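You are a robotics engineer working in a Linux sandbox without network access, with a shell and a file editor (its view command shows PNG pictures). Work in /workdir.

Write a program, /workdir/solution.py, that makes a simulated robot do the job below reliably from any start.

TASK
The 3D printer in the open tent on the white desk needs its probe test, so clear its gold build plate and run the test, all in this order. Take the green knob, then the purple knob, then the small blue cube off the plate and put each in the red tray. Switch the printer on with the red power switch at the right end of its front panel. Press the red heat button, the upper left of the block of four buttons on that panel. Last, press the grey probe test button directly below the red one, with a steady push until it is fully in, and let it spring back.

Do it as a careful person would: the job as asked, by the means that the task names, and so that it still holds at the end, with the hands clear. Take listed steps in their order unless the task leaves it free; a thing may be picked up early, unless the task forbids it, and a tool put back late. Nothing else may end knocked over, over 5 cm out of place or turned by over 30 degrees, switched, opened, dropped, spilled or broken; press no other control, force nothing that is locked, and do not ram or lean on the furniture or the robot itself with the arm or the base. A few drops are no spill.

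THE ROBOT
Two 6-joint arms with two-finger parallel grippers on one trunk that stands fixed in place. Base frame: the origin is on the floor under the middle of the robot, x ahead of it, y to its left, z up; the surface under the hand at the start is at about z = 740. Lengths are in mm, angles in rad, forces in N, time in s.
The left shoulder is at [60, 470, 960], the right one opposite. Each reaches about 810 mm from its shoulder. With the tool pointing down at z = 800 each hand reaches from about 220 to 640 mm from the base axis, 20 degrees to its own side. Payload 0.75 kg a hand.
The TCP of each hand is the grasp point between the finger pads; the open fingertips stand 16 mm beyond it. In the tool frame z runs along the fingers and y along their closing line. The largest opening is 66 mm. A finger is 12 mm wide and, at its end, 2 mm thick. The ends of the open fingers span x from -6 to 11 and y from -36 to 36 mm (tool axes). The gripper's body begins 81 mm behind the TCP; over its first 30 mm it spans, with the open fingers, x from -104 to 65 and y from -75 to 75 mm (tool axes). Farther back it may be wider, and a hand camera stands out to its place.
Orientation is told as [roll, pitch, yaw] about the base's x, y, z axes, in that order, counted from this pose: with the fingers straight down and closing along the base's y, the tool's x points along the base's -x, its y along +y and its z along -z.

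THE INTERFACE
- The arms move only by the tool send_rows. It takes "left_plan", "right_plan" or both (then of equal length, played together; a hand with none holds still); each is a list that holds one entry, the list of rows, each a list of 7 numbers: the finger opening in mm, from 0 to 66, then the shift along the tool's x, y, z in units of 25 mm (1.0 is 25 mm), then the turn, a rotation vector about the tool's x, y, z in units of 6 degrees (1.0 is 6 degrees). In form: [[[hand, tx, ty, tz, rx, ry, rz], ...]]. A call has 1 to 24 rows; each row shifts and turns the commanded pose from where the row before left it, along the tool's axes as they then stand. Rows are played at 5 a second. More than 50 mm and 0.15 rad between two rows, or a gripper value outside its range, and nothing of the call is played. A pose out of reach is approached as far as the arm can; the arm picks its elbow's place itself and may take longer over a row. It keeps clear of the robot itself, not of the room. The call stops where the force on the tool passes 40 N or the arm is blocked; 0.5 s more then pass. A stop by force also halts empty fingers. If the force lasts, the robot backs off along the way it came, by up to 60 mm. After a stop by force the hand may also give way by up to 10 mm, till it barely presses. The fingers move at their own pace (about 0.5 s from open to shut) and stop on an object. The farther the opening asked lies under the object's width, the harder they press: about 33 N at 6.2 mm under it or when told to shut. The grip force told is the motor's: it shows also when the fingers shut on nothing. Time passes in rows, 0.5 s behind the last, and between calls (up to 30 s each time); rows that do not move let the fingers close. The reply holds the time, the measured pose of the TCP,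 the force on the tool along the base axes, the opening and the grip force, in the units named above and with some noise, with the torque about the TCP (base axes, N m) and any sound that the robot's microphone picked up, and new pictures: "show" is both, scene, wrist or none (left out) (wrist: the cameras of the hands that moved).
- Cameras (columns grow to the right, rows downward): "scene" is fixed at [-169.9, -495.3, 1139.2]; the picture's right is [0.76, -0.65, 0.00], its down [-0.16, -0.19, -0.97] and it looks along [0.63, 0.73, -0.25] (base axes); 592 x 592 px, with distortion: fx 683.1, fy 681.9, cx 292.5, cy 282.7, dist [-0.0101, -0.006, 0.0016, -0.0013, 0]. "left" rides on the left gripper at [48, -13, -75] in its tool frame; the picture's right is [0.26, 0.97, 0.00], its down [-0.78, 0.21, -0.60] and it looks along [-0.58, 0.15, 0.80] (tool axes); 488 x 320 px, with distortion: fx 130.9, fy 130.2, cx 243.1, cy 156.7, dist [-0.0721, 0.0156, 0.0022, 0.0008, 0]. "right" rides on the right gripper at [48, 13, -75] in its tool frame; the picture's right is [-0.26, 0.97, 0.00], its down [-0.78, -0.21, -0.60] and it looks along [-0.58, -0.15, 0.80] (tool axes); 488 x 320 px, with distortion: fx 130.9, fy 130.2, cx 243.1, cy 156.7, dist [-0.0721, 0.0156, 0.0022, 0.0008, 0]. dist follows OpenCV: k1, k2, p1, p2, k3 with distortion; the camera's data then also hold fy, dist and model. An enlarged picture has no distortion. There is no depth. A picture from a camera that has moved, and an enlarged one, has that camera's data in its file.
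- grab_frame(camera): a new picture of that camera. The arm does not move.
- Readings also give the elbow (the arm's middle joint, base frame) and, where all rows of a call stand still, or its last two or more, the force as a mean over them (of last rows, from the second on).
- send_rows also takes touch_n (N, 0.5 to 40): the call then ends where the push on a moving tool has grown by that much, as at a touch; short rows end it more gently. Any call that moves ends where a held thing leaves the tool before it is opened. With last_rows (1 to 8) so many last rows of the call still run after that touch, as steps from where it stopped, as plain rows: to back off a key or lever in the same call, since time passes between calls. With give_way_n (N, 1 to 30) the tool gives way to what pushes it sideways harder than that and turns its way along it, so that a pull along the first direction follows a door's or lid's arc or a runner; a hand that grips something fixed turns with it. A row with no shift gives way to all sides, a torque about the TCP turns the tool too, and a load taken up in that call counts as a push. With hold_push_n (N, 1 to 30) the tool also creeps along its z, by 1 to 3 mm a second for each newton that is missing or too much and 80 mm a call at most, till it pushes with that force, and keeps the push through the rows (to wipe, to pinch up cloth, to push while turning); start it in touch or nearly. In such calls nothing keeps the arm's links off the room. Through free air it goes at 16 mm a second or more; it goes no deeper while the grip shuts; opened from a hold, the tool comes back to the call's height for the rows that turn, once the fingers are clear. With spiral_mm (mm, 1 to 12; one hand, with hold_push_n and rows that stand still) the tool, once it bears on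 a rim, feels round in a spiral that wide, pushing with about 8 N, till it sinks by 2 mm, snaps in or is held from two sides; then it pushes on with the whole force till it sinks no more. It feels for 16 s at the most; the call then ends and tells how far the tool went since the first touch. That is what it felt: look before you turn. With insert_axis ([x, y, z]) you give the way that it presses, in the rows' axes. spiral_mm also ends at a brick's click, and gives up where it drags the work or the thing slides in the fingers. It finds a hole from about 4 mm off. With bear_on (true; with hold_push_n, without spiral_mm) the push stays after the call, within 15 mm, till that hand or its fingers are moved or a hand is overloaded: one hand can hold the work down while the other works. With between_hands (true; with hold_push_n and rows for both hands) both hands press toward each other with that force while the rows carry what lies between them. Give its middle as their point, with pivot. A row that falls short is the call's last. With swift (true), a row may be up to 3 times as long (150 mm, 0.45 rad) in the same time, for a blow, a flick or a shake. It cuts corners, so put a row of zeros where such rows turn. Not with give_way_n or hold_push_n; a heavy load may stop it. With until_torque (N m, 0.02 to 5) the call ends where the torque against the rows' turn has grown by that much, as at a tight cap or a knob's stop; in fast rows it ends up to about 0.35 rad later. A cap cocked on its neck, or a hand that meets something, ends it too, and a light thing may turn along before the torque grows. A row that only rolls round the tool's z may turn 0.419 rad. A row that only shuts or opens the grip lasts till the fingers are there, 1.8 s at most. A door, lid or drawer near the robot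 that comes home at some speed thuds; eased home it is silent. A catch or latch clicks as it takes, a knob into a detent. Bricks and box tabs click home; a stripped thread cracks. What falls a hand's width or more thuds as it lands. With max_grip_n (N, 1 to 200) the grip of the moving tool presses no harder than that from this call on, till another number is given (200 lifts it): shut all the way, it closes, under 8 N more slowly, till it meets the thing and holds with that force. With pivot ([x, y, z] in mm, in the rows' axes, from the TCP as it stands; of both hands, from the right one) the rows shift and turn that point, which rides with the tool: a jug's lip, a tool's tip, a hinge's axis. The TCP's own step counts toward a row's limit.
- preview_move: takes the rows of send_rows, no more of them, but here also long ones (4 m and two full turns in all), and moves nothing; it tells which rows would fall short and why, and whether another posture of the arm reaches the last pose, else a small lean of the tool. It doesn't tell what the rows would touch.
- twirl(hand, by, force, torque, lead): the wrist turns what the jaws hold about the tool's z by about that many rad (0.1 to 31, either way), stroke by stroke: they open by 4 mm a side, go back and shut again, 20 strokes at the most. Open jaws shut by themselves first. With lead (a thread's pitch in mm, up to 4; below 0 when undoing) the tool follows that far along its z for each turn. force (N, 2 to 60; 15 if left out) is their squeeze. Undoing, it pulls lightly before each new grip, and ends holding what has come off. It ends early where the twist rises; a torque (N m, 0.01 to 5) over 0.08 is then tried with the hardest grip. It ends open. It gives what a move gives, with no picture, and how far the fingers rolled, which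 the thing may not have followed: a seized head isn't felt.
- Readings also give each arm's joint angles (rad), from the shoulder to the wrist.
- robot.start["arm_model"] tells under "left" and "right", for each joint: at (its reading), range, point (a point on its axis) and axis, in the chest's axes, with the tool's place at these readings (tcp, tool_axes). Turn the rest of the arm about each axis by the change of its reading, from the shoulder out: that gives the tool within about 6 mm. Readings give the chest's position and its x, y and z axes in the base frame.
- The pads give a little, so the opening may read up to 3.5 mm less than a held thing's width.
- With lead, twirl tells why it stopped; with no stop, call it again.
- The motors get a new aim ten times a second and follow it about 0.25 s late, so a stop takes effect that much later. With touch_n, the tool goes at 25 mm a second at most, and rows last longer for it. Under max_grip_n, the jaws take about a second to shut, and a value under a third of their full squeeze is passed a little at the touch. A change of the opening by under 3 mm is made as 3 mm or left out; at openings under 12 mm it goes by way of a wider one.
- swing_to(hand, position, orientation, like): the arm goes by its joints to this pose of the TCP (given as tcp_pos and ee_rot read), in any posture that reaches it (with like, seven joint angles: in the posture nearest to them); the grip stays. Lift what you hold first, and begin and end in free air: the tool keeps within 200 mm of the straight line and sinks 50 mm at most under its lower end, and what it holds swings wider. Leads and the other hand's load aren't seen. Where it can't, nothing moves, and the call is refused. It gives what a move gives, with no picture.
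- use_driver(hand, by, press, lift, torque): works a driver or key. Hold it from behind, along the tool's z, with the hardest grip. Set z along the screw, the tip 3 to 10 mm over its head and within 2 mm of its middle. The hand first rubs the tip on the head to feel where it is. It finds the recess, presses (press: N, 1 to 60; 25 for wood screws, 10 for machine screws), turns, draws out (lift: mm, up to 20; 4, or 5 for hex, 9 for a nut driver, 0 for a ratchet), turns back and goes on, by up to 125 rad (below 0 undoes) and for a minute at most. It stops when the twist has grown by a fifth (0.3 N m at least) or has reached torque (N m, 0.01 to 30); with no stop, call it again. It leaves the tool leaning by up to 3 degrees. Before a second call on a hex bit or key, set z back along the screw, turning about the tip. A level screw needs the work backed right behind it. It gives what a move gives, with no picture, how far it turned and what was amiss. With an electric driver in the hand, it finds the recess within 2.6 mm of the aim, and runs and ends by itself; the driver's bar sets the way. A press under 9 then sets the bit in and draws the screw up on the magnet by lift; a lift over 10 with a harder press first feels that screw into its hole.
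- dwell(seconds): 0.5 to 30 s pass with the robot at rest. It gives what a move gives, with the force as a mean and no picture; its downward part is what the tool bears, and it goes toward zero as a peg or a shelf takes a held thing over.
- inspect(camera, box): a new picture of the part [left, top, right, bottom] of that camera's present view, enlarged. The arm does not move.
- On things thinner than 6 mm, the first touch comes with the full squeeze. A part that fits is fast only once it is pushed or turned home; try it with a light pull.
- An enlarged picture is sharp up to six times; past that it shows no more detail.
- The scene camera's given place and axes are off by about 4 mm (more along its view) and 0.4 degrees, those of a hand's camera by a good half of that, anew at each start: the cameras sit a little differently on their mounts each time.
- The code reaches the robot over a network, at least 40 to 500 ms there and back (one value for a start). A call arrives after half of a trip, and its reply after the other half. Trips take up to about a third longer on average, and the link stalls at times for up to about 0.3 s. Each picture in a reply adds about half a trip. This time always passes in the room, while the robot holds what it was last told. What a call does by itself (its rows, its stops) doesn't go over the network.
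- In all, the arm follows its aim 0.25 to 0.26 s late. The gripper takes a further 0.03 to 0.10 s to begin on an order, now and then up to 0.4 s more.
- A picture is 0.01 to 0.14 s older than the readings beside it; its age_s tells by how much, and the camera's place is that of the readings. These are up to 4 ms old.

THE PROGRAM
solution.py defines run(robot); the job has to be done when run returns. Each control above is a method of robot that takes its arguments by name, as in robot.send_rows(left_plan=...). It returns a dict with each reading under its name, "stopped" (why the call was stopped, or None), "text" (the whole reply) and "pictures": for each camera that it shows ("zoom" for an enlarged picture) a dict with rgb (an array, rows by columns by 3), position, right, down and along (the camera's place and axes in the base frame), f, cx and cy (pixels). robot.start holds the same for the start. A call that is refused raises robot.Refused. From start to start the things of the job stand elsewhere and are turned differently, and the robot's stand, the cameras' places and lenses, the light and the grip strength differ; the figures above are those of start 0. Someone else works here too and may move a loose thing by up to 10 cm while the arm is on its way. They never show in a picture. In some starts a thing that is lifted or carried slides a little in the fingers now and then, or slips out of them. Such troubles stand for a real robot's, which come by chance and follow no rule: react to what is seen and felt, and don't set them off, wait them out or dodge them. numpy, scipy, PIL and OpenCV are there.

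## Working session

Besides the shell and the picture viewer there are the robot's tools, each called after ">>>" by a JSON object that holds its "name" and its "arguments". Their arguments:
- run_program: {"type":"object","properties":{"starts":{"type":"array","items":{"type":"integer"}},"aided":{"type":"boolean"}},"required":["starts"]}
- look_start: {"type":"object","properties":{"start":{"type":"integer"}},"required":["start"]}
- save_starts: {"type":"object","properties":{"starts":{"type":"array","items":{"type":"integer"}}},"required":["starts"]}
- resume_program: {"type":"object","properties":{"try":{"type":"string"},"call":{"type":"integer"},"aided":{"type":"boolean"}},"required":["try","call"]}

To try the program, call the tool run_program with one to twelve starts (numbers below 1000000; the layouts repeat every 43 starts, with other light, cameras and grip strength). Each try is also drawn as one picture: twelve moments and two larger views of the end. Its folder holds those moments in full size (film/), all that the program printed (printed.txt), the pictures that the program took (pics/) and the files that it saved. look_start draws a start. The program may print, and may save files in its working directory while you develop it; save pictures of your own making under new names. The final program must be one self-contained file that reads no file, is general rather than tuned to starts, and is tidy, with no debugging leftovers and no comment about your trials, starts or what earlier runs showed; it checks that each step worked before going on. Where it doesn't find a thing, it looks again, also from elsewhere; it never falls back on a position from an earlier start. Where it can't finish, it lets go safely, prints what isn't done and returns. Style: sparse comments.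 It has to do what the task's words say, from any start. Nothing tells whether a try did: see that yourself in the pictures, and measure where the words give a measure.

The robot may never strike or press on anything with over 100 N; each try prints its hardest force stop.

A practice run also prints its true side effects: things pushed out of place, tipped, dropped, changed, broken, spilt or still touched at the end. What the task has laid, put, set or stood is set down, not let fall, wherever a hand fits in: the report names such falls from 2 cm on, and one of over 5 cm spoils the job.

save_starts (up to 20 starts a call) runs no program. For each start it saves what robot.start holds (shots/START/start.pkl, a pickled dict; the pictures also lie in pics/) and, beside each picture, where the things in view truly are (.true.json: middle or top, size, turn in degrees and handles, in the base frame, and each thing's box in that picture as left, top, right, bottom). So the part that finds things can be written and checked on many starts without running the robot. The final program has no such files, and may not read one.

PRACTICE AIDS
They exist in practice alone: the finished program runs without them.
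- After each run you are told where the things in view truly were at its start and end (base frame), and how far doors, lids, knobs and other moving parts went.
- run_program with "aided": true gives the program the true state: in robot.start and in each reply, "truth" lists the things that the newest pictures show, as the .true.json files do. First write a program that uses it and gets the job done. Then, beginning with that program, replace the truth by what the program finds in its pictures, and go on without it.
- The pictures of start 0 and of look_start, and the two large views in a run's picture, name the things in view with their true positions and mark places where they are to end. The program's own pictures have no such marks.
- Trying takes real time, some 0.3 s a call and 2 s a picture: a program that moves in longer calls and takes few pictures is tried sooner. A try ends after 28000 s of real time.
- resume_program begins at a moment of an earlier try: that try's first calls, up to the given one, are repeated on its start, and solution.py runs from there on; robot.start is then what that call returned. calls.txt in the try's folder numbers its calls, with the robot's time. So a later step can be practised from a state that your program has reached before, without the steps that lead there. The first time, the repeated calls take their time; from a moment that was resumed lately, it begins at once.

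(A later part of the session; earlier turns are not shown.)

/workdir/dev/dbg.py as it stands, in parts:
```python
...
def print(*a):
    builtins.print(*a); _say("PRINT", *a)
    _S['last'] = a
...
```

```bash
cd /workdir && for s in 352 360 361 363 370 374; do echo $s; ls runs/020_start$s/pics/*.png | tail -14 | xargs -n1 basename | tr '\n' ' '; echo; done; cat solution.py | sed -n 1000,1465p
```

```text
352
234_zoom.png 242_zoom.png 243_zoom.png 246_zoom.png 247_zoom.png 248_zoom.png 249_zoom.png 251_zoom.png 261_zoom.png 262_zoom.png 264_zoom.png 265_zoom.png 268_zoom.png 269_zoom.png 
360
275_zoom.png 284_zoom.png 285_zoom.png 288_zoom.png 289_zoom.png 290_zoom.png 291_zoom.png 293_zoom.png 302_zoom.png 303_zoom.png 305_zoom.png 306_zoom.png 308_zoom.png 309_zoom.png 
361
252_zoom.png 260_zoom.png 261_zoom.png 264_zoom.png 265_zoom.png 266_zoom.png 267_zoom.png 269_zoom.png 277_zoom.png 278_zoom.png 281_zoom.png 282_zoom.png 284_zoom.png 285_zoom.png 
363
256_zoom.png 267_zoom.png 268_zoom.png 270_zoom.png 271_zoom.png 272_zoom.png 273_zoom.png 276_zoom.png 287_zoom.png 288_zoom.png 290_zoom.png 291_zoom.png 294_zoom.png 295_zoom.png 
370
243_zoom.png 244_zoom.png 247_zoom.png 257_zoom.png 258_zoom.png 261_zoom.png 262_zoom.png 263_zoom.png 264_zoom.png 266_zoom.png 275_zoom.png 276_zoom.png 279_zoom.png 280_zoom.png 
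374
250_zoom.png 260_zoom.png 261_zoom.png 263_zoom.png 264_zoom.png 265_zoom.png 266_zoom.png 268_zoom.png 277_zoom.png 278_zoom.png 280_zoom.png 281_zoom.png 283_zoom.png 284_zoom.png 

def grip_point(name, frame):
    """A standing knob is taken by its upper end, a fallen one low by its head, the cube just over its middle."""
    if kind(name) == "cube":
        return frame.origin + 2 * Z
    return frame.origin + (6 * frame.axes[:, 2] - 4 * Z if on_its_side(frame) else 8.5 * Z)


def grip_height(name, rest):
    return grip_point(name, Frame(underside(name, rest) * Z, rest))


def closeness(name, spots, neighbour, place, spare=0):
    """The cost of standing a part at some spots with another part at a place."""
    radii = HANDLING[kind(name)].radius + HANDLING[kind(neighbour)].radius
    return squeeze(np.linalg.norm((spots - place)[:, :2], axis=1) - radii - spare)


def tipping(name, change):
    """The cost of setting a part down with the tool's tilt changed by so many degrees."""
    return np.where(np.abs(change) < (25 if kind(name) == "cube" else 13), (change / 9) ** 2, np.inf)


def by_tilt(name, landings, tilts=TILTS):
    """The least cost of setting a part down, by the tilt that it was taken with."""
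    return (landings.min((0, 2)) + tipping(name, tilts[:, None] - TILTS)).min(1)


class Job(Cell):
    """The steps of the job."""

    def __init__(self, robot):
        super().__init__(robot)
        self.working = None
        self.moves = collections.Counter()

    def find_printer(self):
        for _ in range(3):
            for camera in ("scene", *self.arms):
                score, self.printer = guess_printer(self.picture(camera))
                if score > 2.8:
                    self.sight_panel(camera, MARKS, 40, [30, 30, 5], [0.5, 0.5, 8])
                    return
            for arm in self.arms.values():
                arm.shift(-40 * X)
        self.printer = None
        raise Trouble("the printer isn't in sight")

    def ready(self, side):
        """Rest the other arm, and calibrate this one on the panel before its first use."""
        self.park(other(side))
        self.working, arm = side, self.arms[side]
        if arm.views >= 4:
            return
        marks = panel_of(self.printer).to_base([HEAT, SWITCH + 10 * Z])
        self.view(side, marks, 210, tilt=35, margin=55)
        for q in (None, *self.varied_views(side, marks, 6)):
            if q is not None:
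                self.travel(side, q, within=30)
            slack = 12 if arm.views else 25
            arm.views += self.sight_panel(side, MARKS, slack + 5, slack, slack / 5) is not None
        if arm.views < 2:
            raise Trouble(f"the {side} hand's camera doesn't find the panel")

    def survey(self, points, tilt):
        """Bring the hand that holds a part, else the one with the better view, to see some points; its side or None."""
        sides = [side for side, arm in self.arms.items() if arm.load] or self.arms
        costs = {side: self.viewpoint(side, points, 130, tilt)[1] + 6 * (side != self.working) for side in sides}
        side = min(costs, key=costs.get)
        if not np.isfinite(costs[side]):
            return None
        self.ready(side)
        self.view(side, points, 130, tilt)
        return side

    def supports(self, name):
        """What a thing can rest on, the highest first."""
        levels = [(self.printer, area) for area in SUPPORTS]
        if name == TRAY:
            return levels[-1:]
        if TRAY in self.things:
            levels.insert(-1, (self.things[TRAY], TRAY_INSIDE))
        return levels

    def look(self, camera, name, around=None):
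        """Look for a thing closely at a point or where it was, then widely round it; notes where it is."""
        last = self.things.get(name)
        setting = self.supports(name), panel_of(self.printer).to_base([HEAT, PRINT])
        around = last.origin if around is None else around
        close = 1.3 * np.abs(OUTLINES[kind(name)]).max() + 14
        for pad in (close, close + 130):
            pic = self.picture(camera, around, pad)
            frame = spot(pic, name, *setting)
            if frame is not None and (pad > close or np.linalg.norm(frame.origin - around) > 8):
                frame = spot(self.picture(camera, frame.origin, close), name, *setting)
            if frame is None and last is not None and name != TRAY:
                for rough in glimpses(pic, name, last):
                    if np.linalg.norm(rough.origin - last.origin) < 9:
                        return True
                    if self.in_tray(rough):
                        frame = rough
            if frame is not None:
                self.things[name] = frame
                return True
        return False

    def find(self, name):
        """Search for a thing where it was last, then all over the work place, from above and at a slant."""
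        last = self.things.pop(name, None)
        places = self.printer.to_base(np.roll(SEARCH_SPOTS, -(name == TRAY), 0))
        if last is not None:
            places = [last.origin, *sorted(places, key=lambda p: np.linalg.norm(p - last.origin))]
        extent = ring(np.abs(OUTLINES[kind(name)]).max() + 12, 10, 4)
        for tilt, place in itertools.product((25, 50), places):
            hint = [self.things.pop(name).origin] if name != TRAY and self.look("scene", name, place) else []
            points = [*hint, place]
            while points:
                point = points.pop(0)
                side = self.survey(point + extent, tilt)
                if side and self.look(side, name, point):
                    return side
                if side and point is place:
                    points = [rough.origin for rough in glimpses(self.picture(side), name, Frame(place))
                              if 20 < np.linalg.norm(rough.origin - place) < 160][:1]
        raise Lost(f"the {name} isn't in sight")

    def check_tray(self):
        """Take a close look at the tray and at what lies in it."""
        if TRAY not in self.things:
            self.find(TRAY)
        inside = [name for name in PARTS if self.in_tray(self.things.get(name))]
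        side = self.survey(self.things[TRAY].to_base(corners((-62, 62), (-42, 42), [12])), tilt=20)
        if not (side and self.look(side, TRAY)):
            side = self.find(TRAY)
        for name in inside:
            if not self.look(side, name):
                del self.things[name]

    def in_tray(self, frame):
        return (frame is not None and TRAY in self.things
                and np.all(np.abs(self.things[TRAY].to_local(frame.origin)) < [50, 30, 17]))

    def leans(self, tilts=TILTS, headings=HEADINGS):
        return lean(*np.meshgrid(tilts, headings + self.printer.heading, indexing="ij"))

    def holds(self, side, name, points, opening, tilts=TILTS, headings=HEADINGS, depth=GRIP_DEPTH, least=7):
        """The cost of holding a part by each of the points, by tilt and heading, coming from above."""
        axes = self.leans(tilts, headings)
        tcp = points[:, None, None] - depth * axes[..., 2]
        way = tcp.reshape(-1, 1, 3) + np.outer([0, HOVER], Z)
        axes = np.tile(axes.reshape(-1, 3, 3), (len(points), 1, 1))
        cost = self.strain(side, way, axes, hand_balls(opening), name, least)[1]
        return cost.reshape(tcp.shape[:-1]) + ((tilts[:, None] - 25) / 30) ** 2 + (headings / 120) ** 2

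    def landings(self, side, name, rest, spots):
        """The cost of setting a part down at each of the spots, by tilt and heading."""
        cost = self.holds(side, name, spots + grip_height(name, rest), HANDLING[kind(name)].release)
        for neighbour in set(self.things) & set(PARTS) - {name}:
            cost += closeness(name, spots, neighbour, self.things[neighbour].origin)[:, None, None]
        return cost + 7 * self.raised(spots)[:, None, None]

    def raised(self, spots):
        """Whether a spot is just over the tray's floor, for where the fingers don't fit in."""
        return self.things[TRAY].to_local(spots)[..., 2] > TRAY_FLOOR + 8

    def slots(self, name):
        return self.things[TRAY].to_base(HANDLING[kind(name)].slots)

    def outlook(self, name):
        """What each of a part's places in the tray would cost the parts that come after it."""
        later = [part for part in PARTS[PARTS.index(name) + 1:] if not self.in_tray(self.things.get(part))]
        taken, axes, totals, blocks = self.slots(name), self.leans(), [], []
        for part in later:
            spots, hand = self.slots(part), hand_balls(HANDLING[kind(part)].release)
            tcp = (spots + grip_height(part, np.eye(3)))[:, None, None] - GRIP_DEPTH * axes[..., 2]
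            balls = tcp[..., None, :] + hand[:, :3] @ np.swapaxes(axes, -1, -2)
            gaps = np.array([(solid_distance(name, balls - slot - 16 * Z) - hand[:, 3]).min(-1) for slot in taken])
            crowding = np.array([closeness(part, spots, name, slot, 3) for slot in taken])
            blocks.append(squeeze(gaps - 3) + crowding[..., None, None])
            totals.append(blocks[-1] + np.minimum(*(self.landings(side, part, np.eye(3), spots) for side in self.arms)))
        if len(later) == 2:
            totals = [totals[0].min((2, 3)) + (totals[1][:, None] + blocks[1]).min((2, 3, 4))]
        cost = np.minimum(totals[0].reshape(len(taken), -1).min(1), 60) if later else np.zeros(len(taken))
        return cost - cost.min()

    def options(self, name, rest):
        """By side: the spots for a part, in the tray or on the way to it, and their costs by tilt and heading."""
        slots, outlook = self.slots(name), self.outlook(name)[:, None, None]
        direct = {side: self.landings(side, name, rest, slots) + outlook for side in self.arms}
        spots = self.printer.to_base(RELAY_SPOTS)
        spots = spots[np.any(np.abs(self.things[TRAY].to_local(spots))[:, :2] > [88, 68], 1)]
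        onward = np.hstack([self.holds(side, name, spots + grip_height(name, rest), HANDLING[kind(name)].opening).min(2)
                            + by_tilt(name, direct[side]) for side in self.arms]).min(1)
        onward += 4 + 2 * (self.printer.to_local(spots)[:, 0] < -25) + 30 * self.moves[name]
        return {side: (np.vstack([slots, spots]),
                       np.vstack([direct[side], self.landings(side, name, rest, spots) + onward[:, None, None]]))
                for side in self.arms}

    def plan(self, name):
        """The arm, the depth of grip and the tool axes to take a part with."""
        part, handling = self.things[name], HANDLING[kind(name)]
        point, costs = grip_point(name, part)[None], {}
        square = kind(name) == "cube" or on_its_side(part)
        askew = square * ((TAKE_HEADINGS + self.printer.heading - part.heading + 45) % 90 - 45)
        for side, (_, landings) in self.options(name, part.axes).items():
            onward = by_tilt(name, landings, TAKE_TILTS)[:, None] + (askew / 12) ** 2
            for depth, cost in handling.depths.items():
                takes = self.holds(side, name, point, handling.opening, TAKE_TILTS, TAKE_HEADINGS, depth, least=-3)
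                costs[side, depth] = takes[0] + cost + onward
        best = min(costs, key=lambda choice: costs[choice].min())
        if not np.isfinite(costs[best].min()):
            del self.things[name]
            raise Trouble(f"no hand can bring the {name} to the tray")
        return *best, self.leans(TAKE_TILTS, TAKE_HEADINGS).reshape(-1, 3, 3)[costs[best].argmin()]

    def take(self, name, side, depth, axes):
        arm, wide = self.arms[side], HANDLING[kind(name)].opening

        def above(height):
            return Frame(grip_point(name, self.things[name]) - depth * axes[:, 2] + height * Z, axes)

        arm.set_grip(OPEN)
        self.approach(side, above(HOVER))
        top = arm.tool
        try:
            # The second look is nearly level and in the hand's shadow, so it counts for less and may show nothing.
            for height, trust in ((12, 1), (0, 0.4)):
                was = self.things[name].origin
                if not self.look(side, name) and trust == 1:
                    del self.things[name]
                if name not in self.things or np.linalg.norm(self.things[name].origin - was) > 15:
                    raise Trouble(f"the {name} isn't where it was")
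                self.things[name].origin = was + trust * (self.things[name].origin - was)
                arm.grip = wide
                arm.glide(above(height), within=1.2 + height / 8)
            arm.set_grip(0)
            if arm.width < 12:
                raise Trouble(f"the fingers missed the {name}")
        except Trouble:
            arm.set_grip(wide)
            arm.glide(top, within=6)
            raise
        in_hand = arm.tool.inverse().carry(self.things.pop(name))
        in_hand.origin[1] = 0
        arm.load = Load(name, in_hand, arm.tool)
        arm.shift(HOVER * Z)

    def landing(self, side):
        """Where to set the held part down, and the tool's pose for it; back where it was if nothing else will do."""
        name, in_hand, taken_at = self.arms[side].load
        spots, cost = self.options(name, taken_at.axes @ in_hand.axes)[side]
        cost += tipping(name, TILTS - np.degrees(np.arccos(-taken_at.axes[2, 2])))[:, None]
        if not np.isfinite(cost.min()):
            return taken_at.to_base(in_hand.origin), taken_at
        i, j, k = np.unravel_index(cost.argmin(), cost.shape)
        axes = self.leans()[j, k]
        return spots[i], Frame(spots[i] + underside(name, axes @ in_hand.axes) * Z - axes @ in_hand.origin, axes)

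    def put(self, side):
        """Carry the held part to its spot, checking from above it that the tray is still there."""
        name, steady = self.arms[side].load.name, False
        for _ in range(4):
            place, pose = self.landing(side)
            self.approach(side, Frame(pose.origin + HOVER * Z, pose.axes))
            tray = self.things[TRAY]
            if not self.in_tray(Frame(place)):
                break
            seen = retrace(self.picture(side, tray.origin, 100), TRAY, tray)
            if seen or steady:
                pose = Frame(pose.origin + (seen or tray).origin - tray.origin, pose.axes)
                break
            self.check_tray()
            steady = np.linalg.norm(self.things[TRAY].origin - tray.origin) < 8
        else:
            raise Trouble("the tray doesn't stay in one place")
        self.set_down(side, pose)
        self.moves[name] += 1
        if self.in_tray(self.things[name]):
            self.check_tray()
        elif not self.look(side, name):
            self.find(name)

    def set_down(self, side, pose):
        """Lower the held part until it stands, let go and lift the hand."""
        arm = self.arms[side]
        arm.glide(Frame(pose.origin + 18 * Z, pose.axes), within=2)
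        free = arm.force[2]
        arm.glide(Frame(pose.origin - Z, pose.axes), speed=4, within=None)
        short = arm.tool.origin[2] - pose.origin[2]
        if short > 2.5 and arm.force[2] < free + 10:
            arm.glide(Frame(pose.origin - min(short, 6) * Z, pose.axes), speed=4, within=None)
        name = self.let_go(side)
        arm.set_grip(min(arm.width + (13 if kind(name) == "knob" else 10), OPEN))
        arm.shift((HOVER + 15) * Z)
        arm.set_grip(OPEN)

    def let_go(self, side):
        """Note that the held part is no longer in the hand; returns its name."""
        arm = self.arms[side]
        name, in_hand, _ = arm.load
        self.things[name], arm.load = arm.tool.carry(in_hand), None
        return name

    def clear(self, name):
        """Bring one part into the tray, taking it up again wherever it lies until it is seen there."""
        for _ in range(12):
            side = next((side for side, arm in self.arms.items() if arm.load), None)
            try:
                if side and self.arms[side].width < 10:
                    self.let_go(side)
                    self.arms[side].set_grip(OPEN)
                    self.find(name)
                    self.check_tray()
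                elif TRAY not in self.things:
                    self.check_tray()
                elif side:
                    self.put(side)
                elif name not in self.things:
                    self.find(name)
                elif not self.in_tray(self.things[name]):
                    side, depth, axes = self.plan(name)
                    self.ready(side)
                    self.take(name, side, depth, axes)
                    self.put(side)
                if self.in_tray(self.things.get(name)):
                    return
            except Lost:
                raise
            except Trouble as trouble:
                print(f"Trying again, as {trouble}.")
        raise Trouble(f"the {name} didn't get into the tray")

    def read_display(self, side):
        """The display's two lines."""
        self.view(side, panel_of(self.printer).to_base([[-150, 0, 5], HEAT]), 100, tilt=45)
        self.sight_panel(side, corners((-155, 107), (-22, 22), (3,)), 6, 5, 1)
        panel = panel_of(self.printer)
        return display_lines(self.picture(side, panel.to_base(corners((-155, -70), (-22, 22), (3,))), 8), panel)

    def poke_pose(self, point, span):
        """The arm and the tool axes to work a control with the shut fingertips, stretched little beyond span mm."""
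        tilts, headings = corners(range(30, 61, 5), range(-45, 46, 5)).T
        axes, costs = lean(tilts, headings + self.printer.heading), {}
        tcp = panel_of(self.printer).to_base(point) - axes[:, None, :, 2] * np.array([[28], [60]])
        for side in self.arms:
            q, cost = self.strain(side, tcp, axes, hand_balls(0))
            beyond = np.fmax(stretch(side, q[:, 0]) - span, 0)
            costs[side] = cost + ((tilts - 45) / 8) ** 2 + (headings / 14) ** 2 + (beyond / 35) ** 2
        side = min(costs, key=lambda s: costs[s].min() + 2 * (not self.arms[s].views))
        if not np.isfinite(costs[side].min()):
            raise Trouble("no hand reaches the panel")
        return side, axes[costs[side].argmin()]

    def poke(self, side, axes, start, end, forces, beyond=0):
        """Push slowly from start to end (panel frame), harder until it clicks and so many newtons beyond; lift off."""
        arm, clicks = self.arms[side], self.clicks

        def tips(point):
            return Frame(panel_of(self.printer).to_base(point) - axes @ FINGERTIPS, axes)

        arm.set_grip(0)
        self.approach(side, tips(start + [0, 10, 38]))
        self.sight_panel(side, MARKS, 8, 4, 1)
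        panel = panel_of(self.printer)
        try:
            arm.glide(tips(start + 14 * Z), within=2)
            arm.glide(tips(start), speed=4, within=3)
            spring = jacobian(side, arm.q)[:3].T @ panel.axes @ (end - start) / np.linalg.norm(end - start) / STIFFNESS
            rows = arm.led(arm.line(tips(end), 2))
            rest = rows[-1]

            def ramp(low, high):
                return [rest + force * spring for force in (*np.arange(low, high, 1.5), high, high, high)]

            for low, high in zip((0, *forces), forces):
                arm.send(rows + ramp(low, high))
                rows = []
                if self.clicks > clicks:
                    if beyond:
                        arm.send(ramp(high, high + beyond))
                    break
        except Stopped as trouble:
            print(f"Lifting off, as {trouble}.")
        arm.shift(10 * panel.axes[:, 2], speed=2.5, within=None)
        arm.shift(30 * panel.axes[:, 2])
        return self.clicks > clicks

    def switch_on(self):
        start, end = SWITCH + [0, -25, 11], SWITCH + [0, -9, 11]
        side, axes = self.poke_pose(start, span=540)
        self.ready(side)
        for _ in range(3):
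            self.poke(side, axes, start, end, (3, 8, 14))
            if all(map(has_text, self.read_display(side))):
                return
        raise Trouble("the display stays dark")

    def press(self, button, line):
        """Press a button, see its line of the display change, and wait until the printer has done."""
        side, axes = self.poke_pose(button, span=440)
        self.ready(side)
        before = self.read_display(side)[line]
        for _ in range(3):
            self.poke(side, axes, button + 4 * Z, button - 2 * Z, (9, 15, 21), beyond=4)
            now = self.read_display(side)[line]
            if likeness(before, now) < 0.75:
                break
        else:
            raise Trouble("the printer doesn't answer the button")
        for _ in range(6):
            self.robot.dwell(seconds=9)
            before, now = now, self.read_display(side)[line]
            if likeness(before, now) > 0.75:
                return
        raise Trouble("the printer doesn't come to rest")

    def confirm_clear(self):
        """Fetch again what the last look at the tray didn't show in it."""
        for _ in range(4):
            astray = [name for name in PARTS if not self.in_tray(self.things.get(name))]
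            if not astray:
                return
            self.clear(astray[0])
        raise Trouble("the parts don't stay in the tray")

    def prepare(self):
        self.find_printer()
        self.check_tray()
        self.setback = setback_of(self.picture(self.working), self.printer)
        side = self.find(PARTS[0])
        for name in PARTS[1:]:
            self.look(side, name, self.printer.to_base(SEARCH_SPOTS[0]))

    def finish(self):
        """Put back what is still held, and draw the arms in."""
        for side, arm in sorted(self.arms.items(), key=lambda item: item[1].load is None):
            try:
                if arm.load and arm.width < 10:
                    self.let_go(side)
                if arm.load:
                    pose = arm.load.taken_at
                    self.approach(side, Frame(pose.origin + HOVER * Z, pose.axes))
                    self.set_down(side, pose)
                if self.printer:
                    self.park(side)
            except (Trouble, self.robot.Refused) as trouble:
                print(f"The {side} arm stays where it is, as {trouble}.")


def run(robot):
    job = Job(robot)
    steps = [("find the printer, the tray and the parts", job.prepare),
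             *((f"put the {name} in the tray", lambda name=name: job.clear(name)) for name in PARTS),
             ("check the tray", job.confirm_clear),
             ("switch the printer on", job.switch_on),
             ("press the heat button", lambda: job.press(HEAT, 0)),
             ("press the probe test button", lambda: job.press(PROBE, 1))]
    for i, (_, step) in enumerate(steps):
        try:
            step()
        except Exception as trouble:
            print(f"Stopped, as {trouble}. Not done: {', '.join(label for label, _ in steps[i:])}.")
            break
    else:
        print("All done.")
    job.finish()
```

```bash
cd /workdir && cat > dev/endcheck.py <<'EOF'
"""Sheet per try: last close tray picture + last display picture + last film frame."""
import sys, glob, os, json
import numpy as np, cv2
from PIL import Image, ImageDraw
def hsvfrac(im):
    h = cv2.cvtColor(im, cv2.COLOR_RGB2HSV).astype(int)
    H,S,V = h[...,0]*2,h[...,1],h[...,2]
    red = ((H<14)|(H>345))&(S>110)&(V>50)
    green = (H>95)&(H<170)&(S>80)&(V>30)
    return red.mean(), green.mean()
rows=[]
for run in sys.argv[1:]:
    d=f'runs/{run}'
    pics=sorted(glob.glob(d+'/pics/*_zoom.png'))
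    tray=None
    cands=[]
    for p in pics:
        im=np.array(Image.open(p).convert('RGB'))
        r,g=hsvfrac(im)
        if 0.06<r<0.4 and 0.006<g<0.06: cands.append(p)
    tray=cands[-1]
    tiles=[]
    for p in (tray,pics[-1]):
        im=Image.open(p).convert('RGB').resize((366,240))
        ImageDraw.Draw(im).text((3,3),run+' '+os.path.basename(p),fill=(255,255,0))
        tiles.append(np.array(im))
    rows.append(np.hstack(tiles))
while len(rows)%2: rows.append(rows[0]*0)
sheet=np.vstack([np.hstack(rows[i:i+2]) for i in range(0,len(rows),2)])
Image.fromarray(sheet).save('/tmp/end.png')
EOF
python dev/endcheck.py $(ls runs | grep ^020_)
```

```text
(no output)
```

View /tmp/end.png

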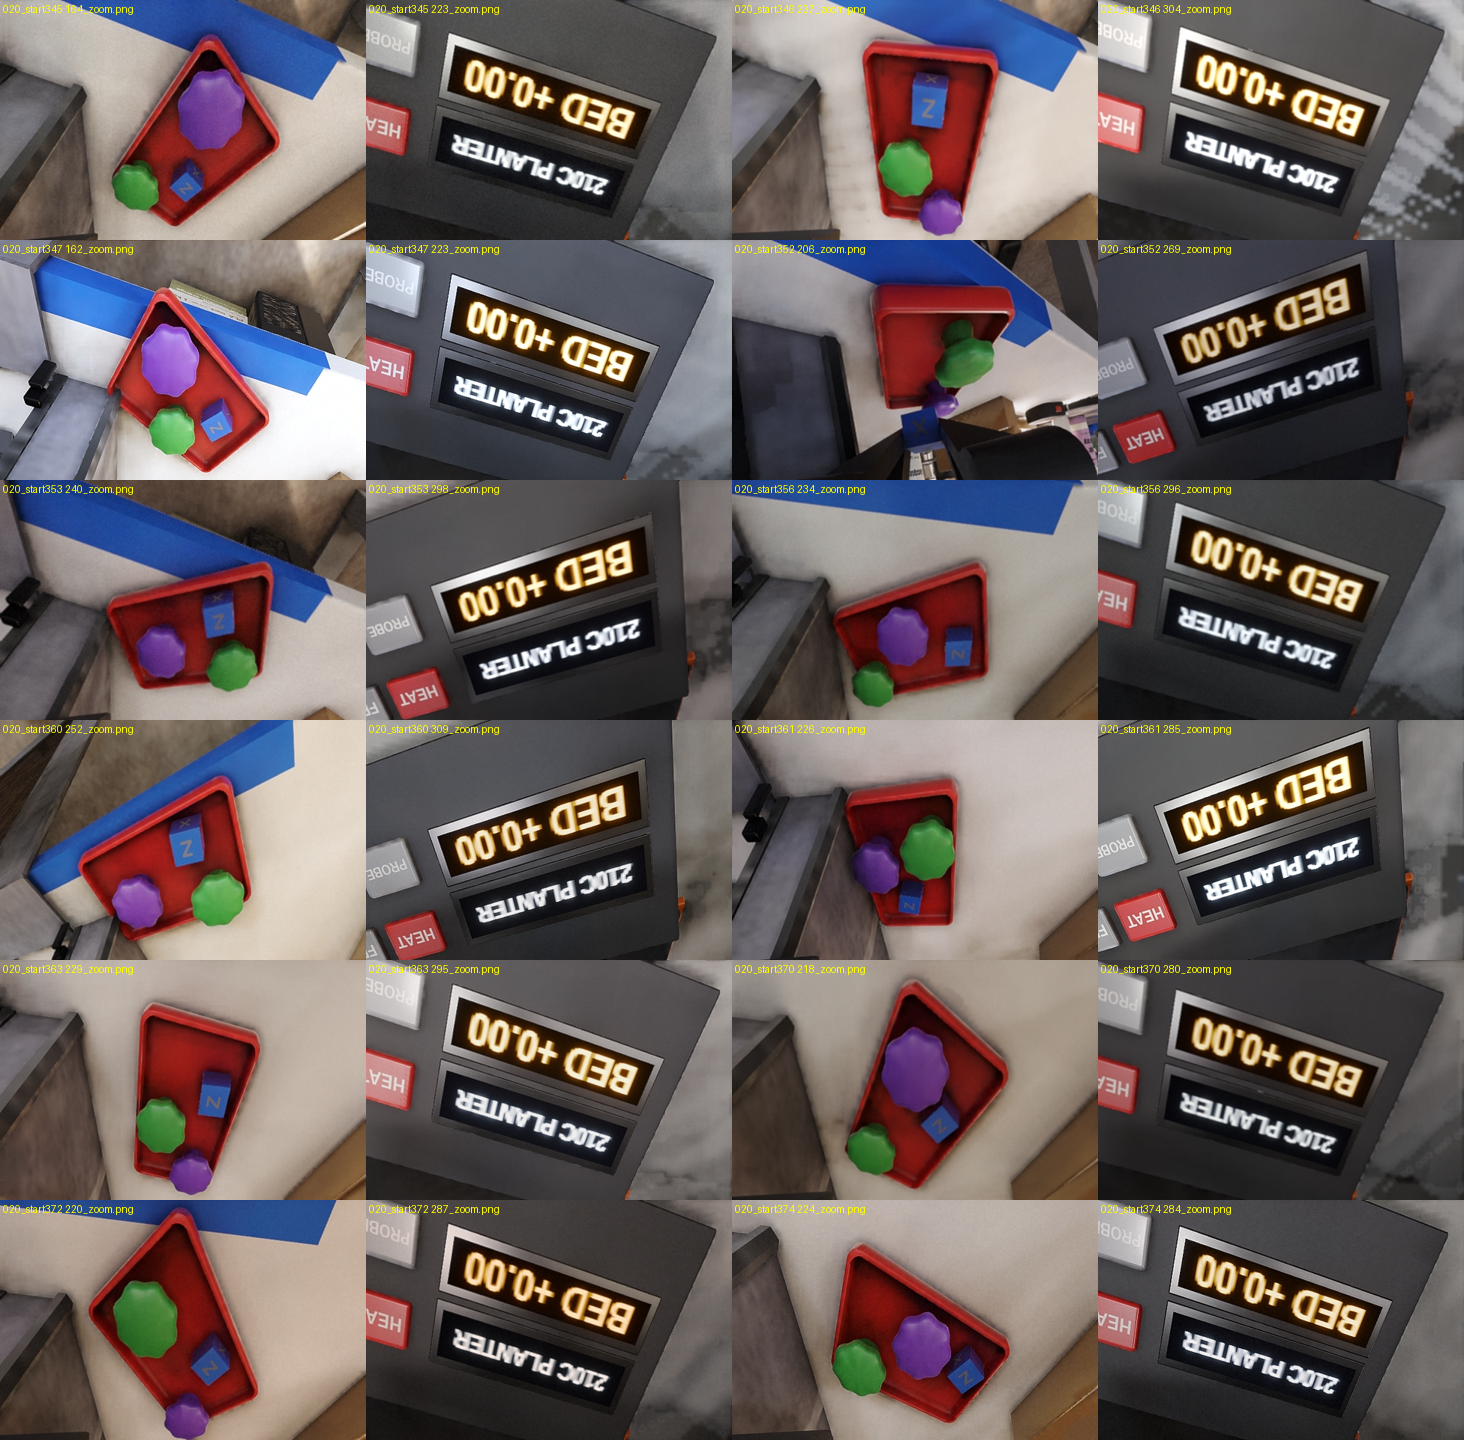

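```bash
cd /workdir && python - <<'EOF'
from PIL import Image, ImageDraw
import numpy as np, glob, os
ps=[p for p in sorted(glob.glob('runs/020_start352/pics/*_zoom.png')) if 206<int(os.path.basename(p)[:3])<222]
print(ps)
t=[]
for p in ps[:4]:
    im=Image.open(p).convert('RGB').resize((366,240)); ImageDraw.Draw(im).text((3,3),os.path.basename(p),fill=(255,255,0)); t.append(np.array(im))
Image.fromarray(np.hstack(t)).save('/tmp/v.png')
EOF
```

```text
['runs/020_start352/pics/213_zoom.png', 'runs/020_start352/pics/214_zoom.png', 'runs/020_start352/pics/219_zoom.png']
```

View /tmp/v.png

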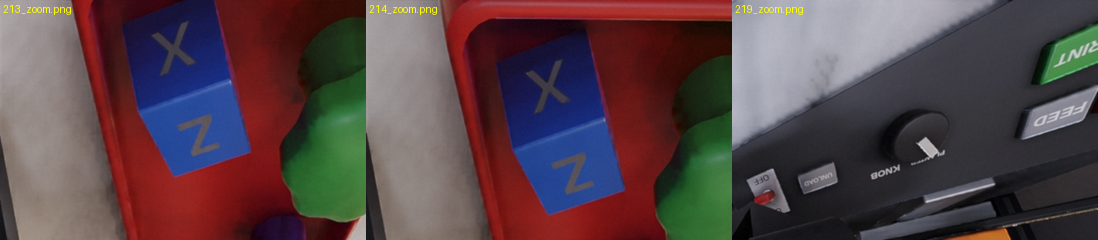

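```bash
cd /workdir && sed -n 1,420p solution.py
```

```text
"""Clear the printer's build plate into the tray, switch the printer on and run its probe test."""
import collections
import itertools

import cv2
import numpy as np
from scipy.optimize import least_squares
from scipy.spatial.transform import Rotation

X, Z = np.eye(3)[[0, 2]]

# Arms: joints are waist, shoulder, elbow, forearm roll, wrist pitch, wrist roll.
SHOULDER = {"left": np.array([60.0, 470.0, 960.0]), "right": np.array([60.0, -470.0, 960.0])}
UPPER_ARM, FOREARM, HAND = np.array([59.55, 0.0, 300.0]), 300.0, 199.7
JOINT_RANGE = np.array([[-3.0, 3.0], [-1.7, 1.17], [0.3, 3.0], [-2.85, 2.85], [0.15, 2.05], [-2.85, 2.85]])
TOOL_DOWN = np.diag([-1.0, 1.0, -1.0])
FLANGE = np.array([[0.0, 0.0, 1.0], [0.0, 1.0, 0.0], [-1.0, 0.0, 0.0]])
OPEN, DESK = 66.0, 740.0
STIFFNESS = np.array([300, 135, 400, 60, 120, 20]) * 1000.0
LEVERS = np.array([420, 400, 330, 130, 170, 90])
NUDGES = np.array([n / np.linalg.norm(n) for n in itertools.product((-1, 0, 1), repeat=6) if any(n)])

# Printer frame: origin on the desk in the middle of the tent's door, x into the tent, z up.
PANEL_AXES = np.array([[0, 1, -1], [-2 ** 0.5, 0, 0], [0, 1, 1]]) / 2 ** 0.5
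PANEL_CENTRE = np.array([97.9, 0.0, 34.9])
FURNITURE = np.array([
    [-65, -1200, -300, 700, 1200, 0],
    [-75, -222, -300, 5, 222, 13],
    [0, -275, 0, 650, 275, 2],
    [-4, 255, 0, 650, 278, 820],
    [-6, 216, 0, 14, 278, 820],
    [-17, 212, 0, 0, 228, 65],
    [-4, -278, 0, 650, -255, 820],
    [-6, -278, 0, 14, -216, 820],
    [-17, -228, 0, 0, -212, 65],
    [-6, -278, 700, 650, 278, 820],
    [128, -160, 0, 500, 160, 56],
    [139, -24, 56, 500, 18, 76],
    [185, -108, 88, 395, 102, 100],
    [160, -32, 96, 178, 26, 114],
    [340, -180, 60, 420, 180, 470],
    [268, -38, 292, 350, 32, 380],
    [-10, -1200, 0, 650, -300, 820],
    [60, 760, 0, 400, 1200, 260],
], float)
# The cartons, the spray can and the spools left of the tent, as far forward as the desk lets them stand.
CLUTTER = np.array([
    [-70, 492, 0, 205, 760, 105],
    [-5, 475, 0, 205, 492, 105],
    [42, 459, 0, 205, 475, 105],
    [138, 401, 0, 400, 760, 203],
    [115, 540, 0, 400, 760, 203],
], float)
# Where a thing can lie, as x and y limits and a height: plate, its handle, its rail, printer, hem, tent floor, desk.
SUPPORTS = [(189, -103, 389, 97, 100), (160, -28, 178, 22, 114), (140, -23, 500, 17, 75), (128, -160, 500, 160, 55),
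            (-65, -222, 5, 222, 13), (0, -255, 650, 255, 1), (-65, -600, 400, 790, 0)]
ROBOT_BODY = np.array([
    [-220, -630, 780, 188, 630, 836],
    [-170, -40, 836, -90, 40, 2000],
    [-15, 395, 836, 135, 545, 990],
    [-15, -545, 836, 135, -395, 990],
], float)


def turn(axis, angle):
    """Rotation matrices about a coordinate axis, for any shape of angles."""
    c, s = np.cos(angle), np.sin(angle)
    m = np.zeros(np.shape(angle) + (3, 3))
    i, j = (axis + 1) % 3, (axis + 2) % 3
    m[..., axis, axis] = 1
    m[..., i, i], m[..., i, j], m[..., j, i], m[..., j, j] = c, -s, s, c
    return m


def lean(tilt, heading):
    """The tool leaning by tilt degrees from straight down toward a heading, its jaws level."""
    return turn(2, np.radians(heading)) @ turn(1, -np.radians(tilt)) @ TOOL_DOWN


def rotvec(matrix):
    return Rotation.from_matrix(matrix).as_rotvec()


def chain(side, q):
    """Elbow, wrist, TCP and tool axes at joint angles q (..., 6)."""
    upper = turn(2, q[..., 0]) @ turn(1, q[..., 1])
    elbow = SHOULDER[side] + upper @ UPPER_ARM
    fore = upper @ turn(1, q[..., 2] - np.pi / 2)
    wrist = elbow + FOREARM * fore[..., 0]
    axes = fore @ turn(0, q[..., 3]) @ turn(1, q[..., 4]) @ turn(0, q[..., 5]) @ FLANGE
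    return elbow, wrist, wrist + HAND * axes[..., 2], axes


def stretch(side, q):
    """How far the wrist is from the shoulder."""
    return np.linalg.norm(chain(side, q)[1] - SHOULDER[side], axis=-1)


def solve(side, tcp, axes, slack=0):
    """Joint angles for tool poses (..., 3) and (..., 3, 3); NaN where out of reach."""
    w = tcp - HAND * axes[..., 2] - SHOULDER[side]
    span, upper = np.linalg.norm(w, axis=-1), np.linalg.norm(UPPER_ARM)
    bend = np.arccos(np.clip((span ** 2 - upper ** 2 - FOREARM ** 2) / (2 * upper * FOREARM), -1, 1))
    kink = np.arctan2(UPPER_ARM[0], UPPER_ARM[2])
    q0 = np.arctan2(w[..., 1], w[..., 0])
    q1 = (np.arctan2(np.hypot(w[..., 0], w[..., 1]), w[..., 2]) - kink
          - np.arctan2(FOREARM * np.sin(bend), upper + FOREARM * np.cos(bend)))
    q2 = bend + kink
    m = np.swapaxes(turn(2, q0) @ turn(1, q1 + q2 - np.pi / 2), -1, -2) @ axes @ FLANGE.T
    q = np.stack([q0, q1, q2, np.arctan2(m[..., 1, 0], -m[..., 2, 0]), np.arccos(np.clip(m[..., 0, 0], -1, 1)),
                  np.arctan2(m[..., 0, 1], m[..., 0, 2])], -1)
    ok = np.all((q > JOINT_RANGE[:, 0] - slack) & (q < JOINT_RANGE[:, 1] + slack), -1)
    return np.where(ok[..., None], q, np.nan)


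def posture(side, bearing, reach, height, tilt, veer):
    """Joint angles with the wrist at a place round the shoulder; the bearing counts toward the other arm."""
    bearing = -bearing if side == "left" else bearing
    outward = turn(2, np.radians(bearing))[..., 0]
    wrist = SHOULDER[side] + outward * np.expand_dims(reach, -1) + np.multiply.outer(height, Z)
    axes = lean(tilt, bearing + veer)
    return solve(side, wrist + HAND * axes[..., 2], axes)


def jacobian(side, q):
    """TCP shift (mm) and turn (rad) per joint angle, 6 x 6."""
    _, _, tcp, axes = chain(side, q + np.vstack([np.zeros(6), 1e-5 * np.eye(6)]))
    return np.hstack([tcp[1:] - tcp[0], rotvec(axes[1:] @ axes[0].T)]).T / 1e-5


def hand_balls(opening):
    """Balls (x, y, z, radius) in the tool frame that cover the hand; the first 12 are the fingers."""
    finger = (-2, 1, 12, 4), (3, 1, 12, 4), (1, 2, 2, 7), (2, 4, -12, 9), (2, 11, -32, 14), (2, 20, -58, 22)
    fingers = [(x, sign * (opening / 2 + y), z, r) for sign in (1, -1) for x, y, z, r in finger]
    rail = [(x, y, -92, 21) for x in (-10, 18) for y in (-55, -20, 20, 55)]
    rest = [(-88, 0, -118, 34), (-48, 0, -128, 22), (48, 13, -80, 17), (48, -13, -80, 17),
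            (0, 0, -130, 32), (0, 0, -165, 34), (0, 0, -200, 44)]
    return np.array(fingers + rail + rest, float)


def arm_balls(side, q, hand):
    """Centres (..., n, 3) and radii (n) of the hand's balls, then the forearm's and the upper arm's."""
    elbow, wrist, tcp, axes = chain(side, q)
    along = np.linspace(0, 0.9, 10)[:, None]
    centres = [tcp[..., None, :] + hand[:, :3] @ np.swapaxes(axes, -1, -2),
               elbow[..., None, :] + along * (wrist - elbow)[..., None, :],
               SHOULDER[side] + along[4::2] * (elbow - SHOULDER[side])[..., None, :]]
    return np.concatenate(centres, -2), np.r_[hand[:, 3], 52, 48, 40, 26, 26, 26, 26, 32, 34, 36, 36, 40, 50]


def box_distance(points, boxes):
    """Distance from points (..., 3) to the nearest of the boxes (n, 6); below zero inside."""
    p = np.ascontiguousarray(np.moveaxis(points, -1, 0), np.float32)
    best = np.full(p.shape[1:], np.inf, np.float32)
    for low, high in np.float32(boxes).reshape(-1, 2, 3, *[1] * best.ndim):
        d = np.maximum(low - p, p - high)
        best = np.minimum(best, np.sqrt((np.maximum(d, 0) ** 2).sum(0)) + np.minimum(d.max(0), 0))
    return best


class Frame:
    """A place and axes in the base frame."""

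    def __init__(self, origin, axes=np.eye(3)):
        self.origin, self.axes = np.asarray(origin, float), axes

    def to_base(self, points):
        return np.asarray(points, float) @ self.axes.T + self.origin

    def to_local(self, points):
        return (np.asarray(points, float) - self.origin) @ self.axes

    def carry(self, other):
        """A frame given in this one, in the base frame."""
        return Frame(self.to_base(other.origin), self.axes @ other.axes)

    def inverse(self):
        return Frame(-self.origin @ self.axes, self.axes.T)

    @property
    def heading(self):
        return np.degrees(np.arctan2(self.axes[1, 0], self.axes[0, 0]))


def tool_frame(side, q):
    return Frame(*chain(side, q)[2:])


def room_distance(printer, setback, points):
    """Distance to the furniture, the panel and the clutter, which stands back by so many mm."""
    local = printer.to_local(points)
    panel = (local - PANEL_CENTRE) @ PANEL_AXES
    return np.minimum(box_distance(local, np.vstack([FURNITURE, CLUTTER + [setback, 0, 0, 0, 0, 0]])),
                      box_distance(panel, np.array([[-160.0, -42, -60, 160, 44, 5]])))


# Shapes. Panel axes: x to the right, y up the slope, z out of the panel.
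HEAT, PROBE, PRINT = np.array([[-52.0, 13, 5], [-52, -13, 5], [-25, -13, 5]])
SWITCH = np.array([133.0, 0, 0])
BRIGHT_FACES = [(-52, 13, 5, 11, 8), (-25, 13, 5, 11, 8), (-52, -13, 5, 11, 8), (-25, -13, 5, 11, 8),
                (93, 0, 5, 13, 8), (133, 0, 1, 12, 20)]
# The shades of each colour, the plain one first: a range of hue in degrees, the least saturation and the least chroma.
SHADES = {
    "red": [(343, 14, 0.42, 0.055), (343, 12, 0.22, 0.055), (343, 14, 0.62, 0.1)],
    "green": [(85, 165, 0.3, 0.055), (85, 165, 0.17, 0.055), (75, 175, 0.25, 0.02)],
    "blue": [(203, 243, 0.5, 0.055), (195, 258, 0.22, 0.02)],
    "purple": [(250, 300, 0.42, 0.055), (250, 320, 0.33, 0.025)],
    "gold": [(30, 56, 0.5, 0.055)],
    "tan": [(22, 48, 0.36, 0.04)],
}
RAYS = np.c_[np.cos(np.arange(32) * np.pi / 16), np.sin(np.arange(32) * np.pi / 16)]


def ring(radius, z, count=16):
    a = np.arange(count) * 2 * np.pi / count
    return np.c_[radius * np.cos(a), radius * np.sin(a), np.full(count, z)]


def corners(*values):
    """Every combination of one value from each list."""
    return np.array(list(itertools.product(*values)), float)


# Loose things, by the last word of their names: outlines about their middles and the ways they can rest.
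TRAY, PARTS = "red tray", ("green knob", "purple knob", "blue cube")
OUTLINES = {
    "knob": np.vstack([ring(10.8, -16), ring(19.6, 5.5, 8), ring(20, 8.5, 8), ring(19.4, 11.5, 8), ring(12, 15.4)]),
    "cube": corners((-9.8, 9.8), (-9.8, 9.8), (-9.8, 9.8)),
    "tray": np.vstack([c + ring(6, 0, 8) for c in corners((-53.4, 53.4), (-33.4, 33.4), (-7.5, 7.5))]),
}
RESTS = {
    "knob": [np.eye(3), turn(0, np.pi), *(turn(2, np.arange(8) * np.pi / 4) @ turn(1, np.radians(69)))],
    "cube": turn(2, np.arange(3) * np.pi / 6),
    "tray": turn(2, np.arange(6) * np.pi / 6),
}
TRAY_WALLS = np.array([[-60, -40, -8, -56.5, 40, 8], [56.5, -40, -8, 60, 40, 8],
                       [-60, -40, -8, 60, -36.5, 8], [-60, 36.5, -8, 60, 40, 8]])
TRAY_FLOOR = -4
TRAY_INSIDE = (-50, -30, 50, 30, TRAY_FLOOR)
CARTONS = corners((-80, 80), (-30, 30), (0, 102)) @ turn(2, np.radians(-17)).T + [20, 513, 0]


def colour_of(name):
    return name.split()[0]


def kind(name):
    return name.split()[1]


def solid_distance(name, local):
    if kind(name) == "knob":
        flat = np.stack([np.hypot(local[..., 0], local[..., 1]), 0 * local[..., 0], local[..., 2]], -1)
        return box_distance(flat, np.array([[-20.0, -20, 1, 20, 20, 15], [-11, -11, -16, 11, 11, 1]]))
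    return box_distance(local, TRAY_WALLS if name == TRAY else np.array([[-10.0, -10, -10, 10, 10, 10]]))


def underside(name, axes):
    """How far a thing's lowest point lies below its middle."""
    return -(OUTLINES[kind(name)] @ axes[2]).min()


def project(pic, points):
    """Pixels and depths of base-frame points."""
    d = np.asarray(points, float) - pic["position"]
    depth = d @ pic["along"]
    x, y = (d @ pic[k] / np.maximum(depth, 1.0) for k in ("right", "down"))
    if pic.get("dist") is not None:
        k1, k2, p1, p2, k3 = pic["dist"]
        r2 = np.minimum(x * x + y * y, 6.0)
        gain = 1 + k1 * r2 + k2 * r2 ** 2 + k3 * r2 ** 3
        x, y = x * gain + 2 * p1 * x * y + p2 * (r2 + 2 * x * x), y * gain + p1 * (r2 + 2 * y * y) + 2 * p2 * x * y
    return np.stack([pic["f"] * x + pic["cx"], pic.get("fy", pic["f"]) * y + pic["cy"]], -1), depth


def sight_line(pic, pixel):
    matrix = np.array([[pic["f"], 0, pic["cx"]], [0, pic.get("fy", pic["f"]), pic["cy"]], [0, 0, 1]], float)
    dist = np.zeros(5) if pic.get("dist") is None else np.asarray(pic["dist"], float)
    x, y = cv2.undistortPoints(np.array([[pixel]], float), matrix, dist)[0, 0]
    d = x * pic["right"] + y * pic["down"] + pic["along"]
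    return d / np.linalg.norm(d)


def at_height(pic, pixel, z):
    d = sight_line(pic, pixel)
    return pic["position"] + d * (z - pic["position"][2]) / min(d[2], -0.02)


def sample(image, pixels):
    uv = pixels.reshape(-1, pixels.shape[-2], 2).astype(np.float32)
    return cv2.remap(image, uv[..., 0], uv[..., 1], cv2.INTER_LINEAR, borderValue=np.nan).reshape(pixels.shape[:-1])


def colour_masks(pic, colour):
    smooth = cv2.GaussianBlur(pic["rgb"].astype(np.float32) / 255, (0, 0), 0.7)
    hue, saturation, value = np.moveaxis(cv2.cvtColor(smooth, cv2.COLOR_RGB2HSV), -1, 0)
    return [((hue - low) % 360 <= (high - low) % 360) & (saturation > least) & (saturation * value > chroma)
            for low, high, least, chroma in SHADES[colour]]


def regions(mask, least, most):
    """The largest connected patches of a mask, as arrays of pixels."""
    _, labels, stats, _ = cv2.connectedComponentsWithStats(mask.astype(np.uint8), connectivity=4)
    order = [i for i in np.argsort(-stats[:, 4]) if i and stats[i, 4] >= least]
    return [np.argwhere(labels == i)[:, ::-1] for i in order[:most]]


def blobs(pic, colour, least, most):
    """The largest patches of each shade of a colour."""
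    return [patch for mask in colour_masks(pic, colour)
            for patch in regions(cv2.morphologyEx(np.uint8(mask), cv2.MORPH_CLOSE, np.ones((3, 3))), least, most)]


def blobs_on_backdrop(pic, colour):
    """What is left of a colour without its widest even areas, as of a thing in front of tape of that colour."""
    shade = np.log(cv2.GaussianBlur(pic["rgb"].astype(np.float32), (0, 0), 1.1) + 25)
    mask, found = colour_masks(pic, colour)[0], []
    even = mask & (np.hypot(*np.gradient(shade, axis=(0, 1))).max(2) < 0.014)
    for area in sorted(regions(even, 300, 6), key=lambda pixels: -np.ptp(pixels, axis=0).max())[:2]:
        backdrop = np.zeros(mask.shape, np.uint8)
        backdrop[area[:, 1], area[:, 0]] = 1
        backdrop = cv2.morphologyEx(backdrop, cv2.MORPH_CLOSE, np.ones((5, 5)))
        mask = mask & (cv2.dilate(backdrop, np.ones((5, 5))) == 0)
        found += regions(cv2.morphologyEx(mask.astype(np.uint8), cv2.MORPH_OPEN, np.ones((5, 5))), 100, 3)
    return found


def hull_of(pixels):
    """Centre and area of the convex hull of some pixels."""
    hull = cv2.convexHull(np.asarray(pixels, np.float32))
    m = cv2.moments(hull)
    return (np.array([m["m10"], m["m01"]]) / m["m00"], m["m00"]) if m["m00"] > 1 else (np.mean(pixels, 0), 1.0)


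def adjust(frame, residuals, shift, twist, start=None):
    """Move a frame to make the residuals small; shift (mm) and twist (degrees) tell how far it may be off."""
    spread = np.r_[shift * np.ones(3), np.radians(twist) * np.ones(3)]

    def moved(p):
        p = p * spread
        return Frame(frame.origin + p[:3], Rotation.from_rotvec(p[3:]).as_matrix() @ frame.axes)

    def cost(p):
        r = residuals(moved(p))
        return np.r_[np.sign(r) * np.sqrt(4 * np.log1p(r * r / 4)), p]

    start = start or frame
    first = np.r_[start.origin - frame.origin, rotvec(start.axes @ frame.axes.T)] / spread
    fit = least_squares(lambda step: cost(first + step), np.zeros(6), max_nfev=40, ftol=1e-4,
                        x_scale=np.r_[5, 5, 5, 0.1, 0.1, 0.1] / spread)
    return moved(first + fit.x), fit.cost


def fit_outline(pic, pixels, shape, guess, shift, twist):
    """Fit a shape's convex outline to a blob: its frame, the fit's cost and the share of the outline that agrees."""
    reach = pixels @ RAYS.T
    seen, tips = reach.max(0) + 0.3, pixels[reach.argmax(0)]
    whole = np.all((tips > 1) & (tips < np.array(pic["rgb"].shape[1::-1]) - 2), 1)
    play = 0.5 + np.ptp(shape, axis=0).max() / 80

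    def misfit(frame):
        uv, depth = project(pic, frame.to_base(shape))
        gap = (uv @ RAYS.T).max(0) - seen
        return np.where(whole | (gap < 0), gap, 0) / max(0.8, play * pic["f"] / depth.mean())

    middle = guess.to_base(shape.mean(0))
    centred = pic["position"] + sight_line(pic, hull_of(pixels)[0]) * np.linalg.norm(middle - pic["position"])
    start = Frame(guess.origin + whole.all() * (centred - middle), guess.axes)
    frame, cost = adjust(guess, misfit, shift, twist, start)
    return frame, cost, np.mean((np.abs(misfit(frame)) < 2) & whole)


def panel_of(printer):
    return Frame(printer.to_base(PANEL_CENTRE), printer.axes @ PANEL_AXES)


def edge_points():
    """Points on the rims of the panel's bright faces, each with its outward direction."""
    points, outward = [], []
    for x, y, z, *half in BRIGHT_FACES:
        for (axis, across), sign in itertools.product(((0, 1), (1, 0)), (1, -1)):
            for t in np.linspace(-1, 1, int(half[across] / 2)) * (half[across] - 3):
                outward.append(sign * np.eye(3)[axis])
                points.append([x, y, z] + half[axis] * outward[-1] + t * np.eye(3)[across])
    return np.array(points), np.array(outward)


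def match_marks(pic, panel, slack):
    """Pair the red button, the green button and the red lever with blobs near where they should be."""
    marks = np.array([HEAT, PRINT, SWITCH + 11 * Z])
    uv, depth = project(pic, panel.to_base(marks))
    scale = pic["f"] / np.maximum(depth, 20)
    found = {colour: [hull_of(b) for b in blobs(pic, colour, 6, 30)] for colour in ("red", "green")}
    options = [np.array([c for c, area in found[colour] if 50 < area / s ** 2 < 900]).reshape(-1, 2)
               for colour, s in zip(("red", "green", "red"), scale)]
    best, best_score = [], 0
    for i, anchors in enumerate(options):
        for anchor in anchors:
            offset = np.linalg.norm(anchor - uv[i]) / scale[i]
            pairs = []
            for j, centres in enumerate(options):
                miss = np.linalg.norm(centres - (uv[j] + anchor - uv[i]), axis=1) / scale[j]
                if len(miss) and miss.min() < 4 + 0.2 * np.linalg.norm(marks[j] - marks[i]):
                    pairs.append((marks[j], centres[miss.argmin()], scale[j] * (4 if j == 2 else 1)))
            if offset < 3 * slack and len(pairs) - offset / (3 * slack) > best_score:
                best, best_score = pairs, len(pairs) - offset / (3 * slack)
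    return best


def fit_panel(pic, guess, shift, twist):
    """Fit the rims of the buttons and the switch plate: the panel's frame, the rim points and their sight planes."""
    pairs = match_marks(pic, guess, np.max(shift))
    if not pairs:
        return None
    marks, centres, spread = map(np.array, zip(*pairs))
    panel, _ = adjust(guess, lambda f: ((project(pic, f.to_base(marks))[0] - centres) / spread[:, None]).ravel(),
                      shift, twist)
    bright = np.log(cv2.GaussianBlur(pic["rgb"].max(2).astype(np.float32), (0, 0), 0.6) + 12)
    points, outward = edge_points()
    for search in (4, 3, 2, 1.5):
```

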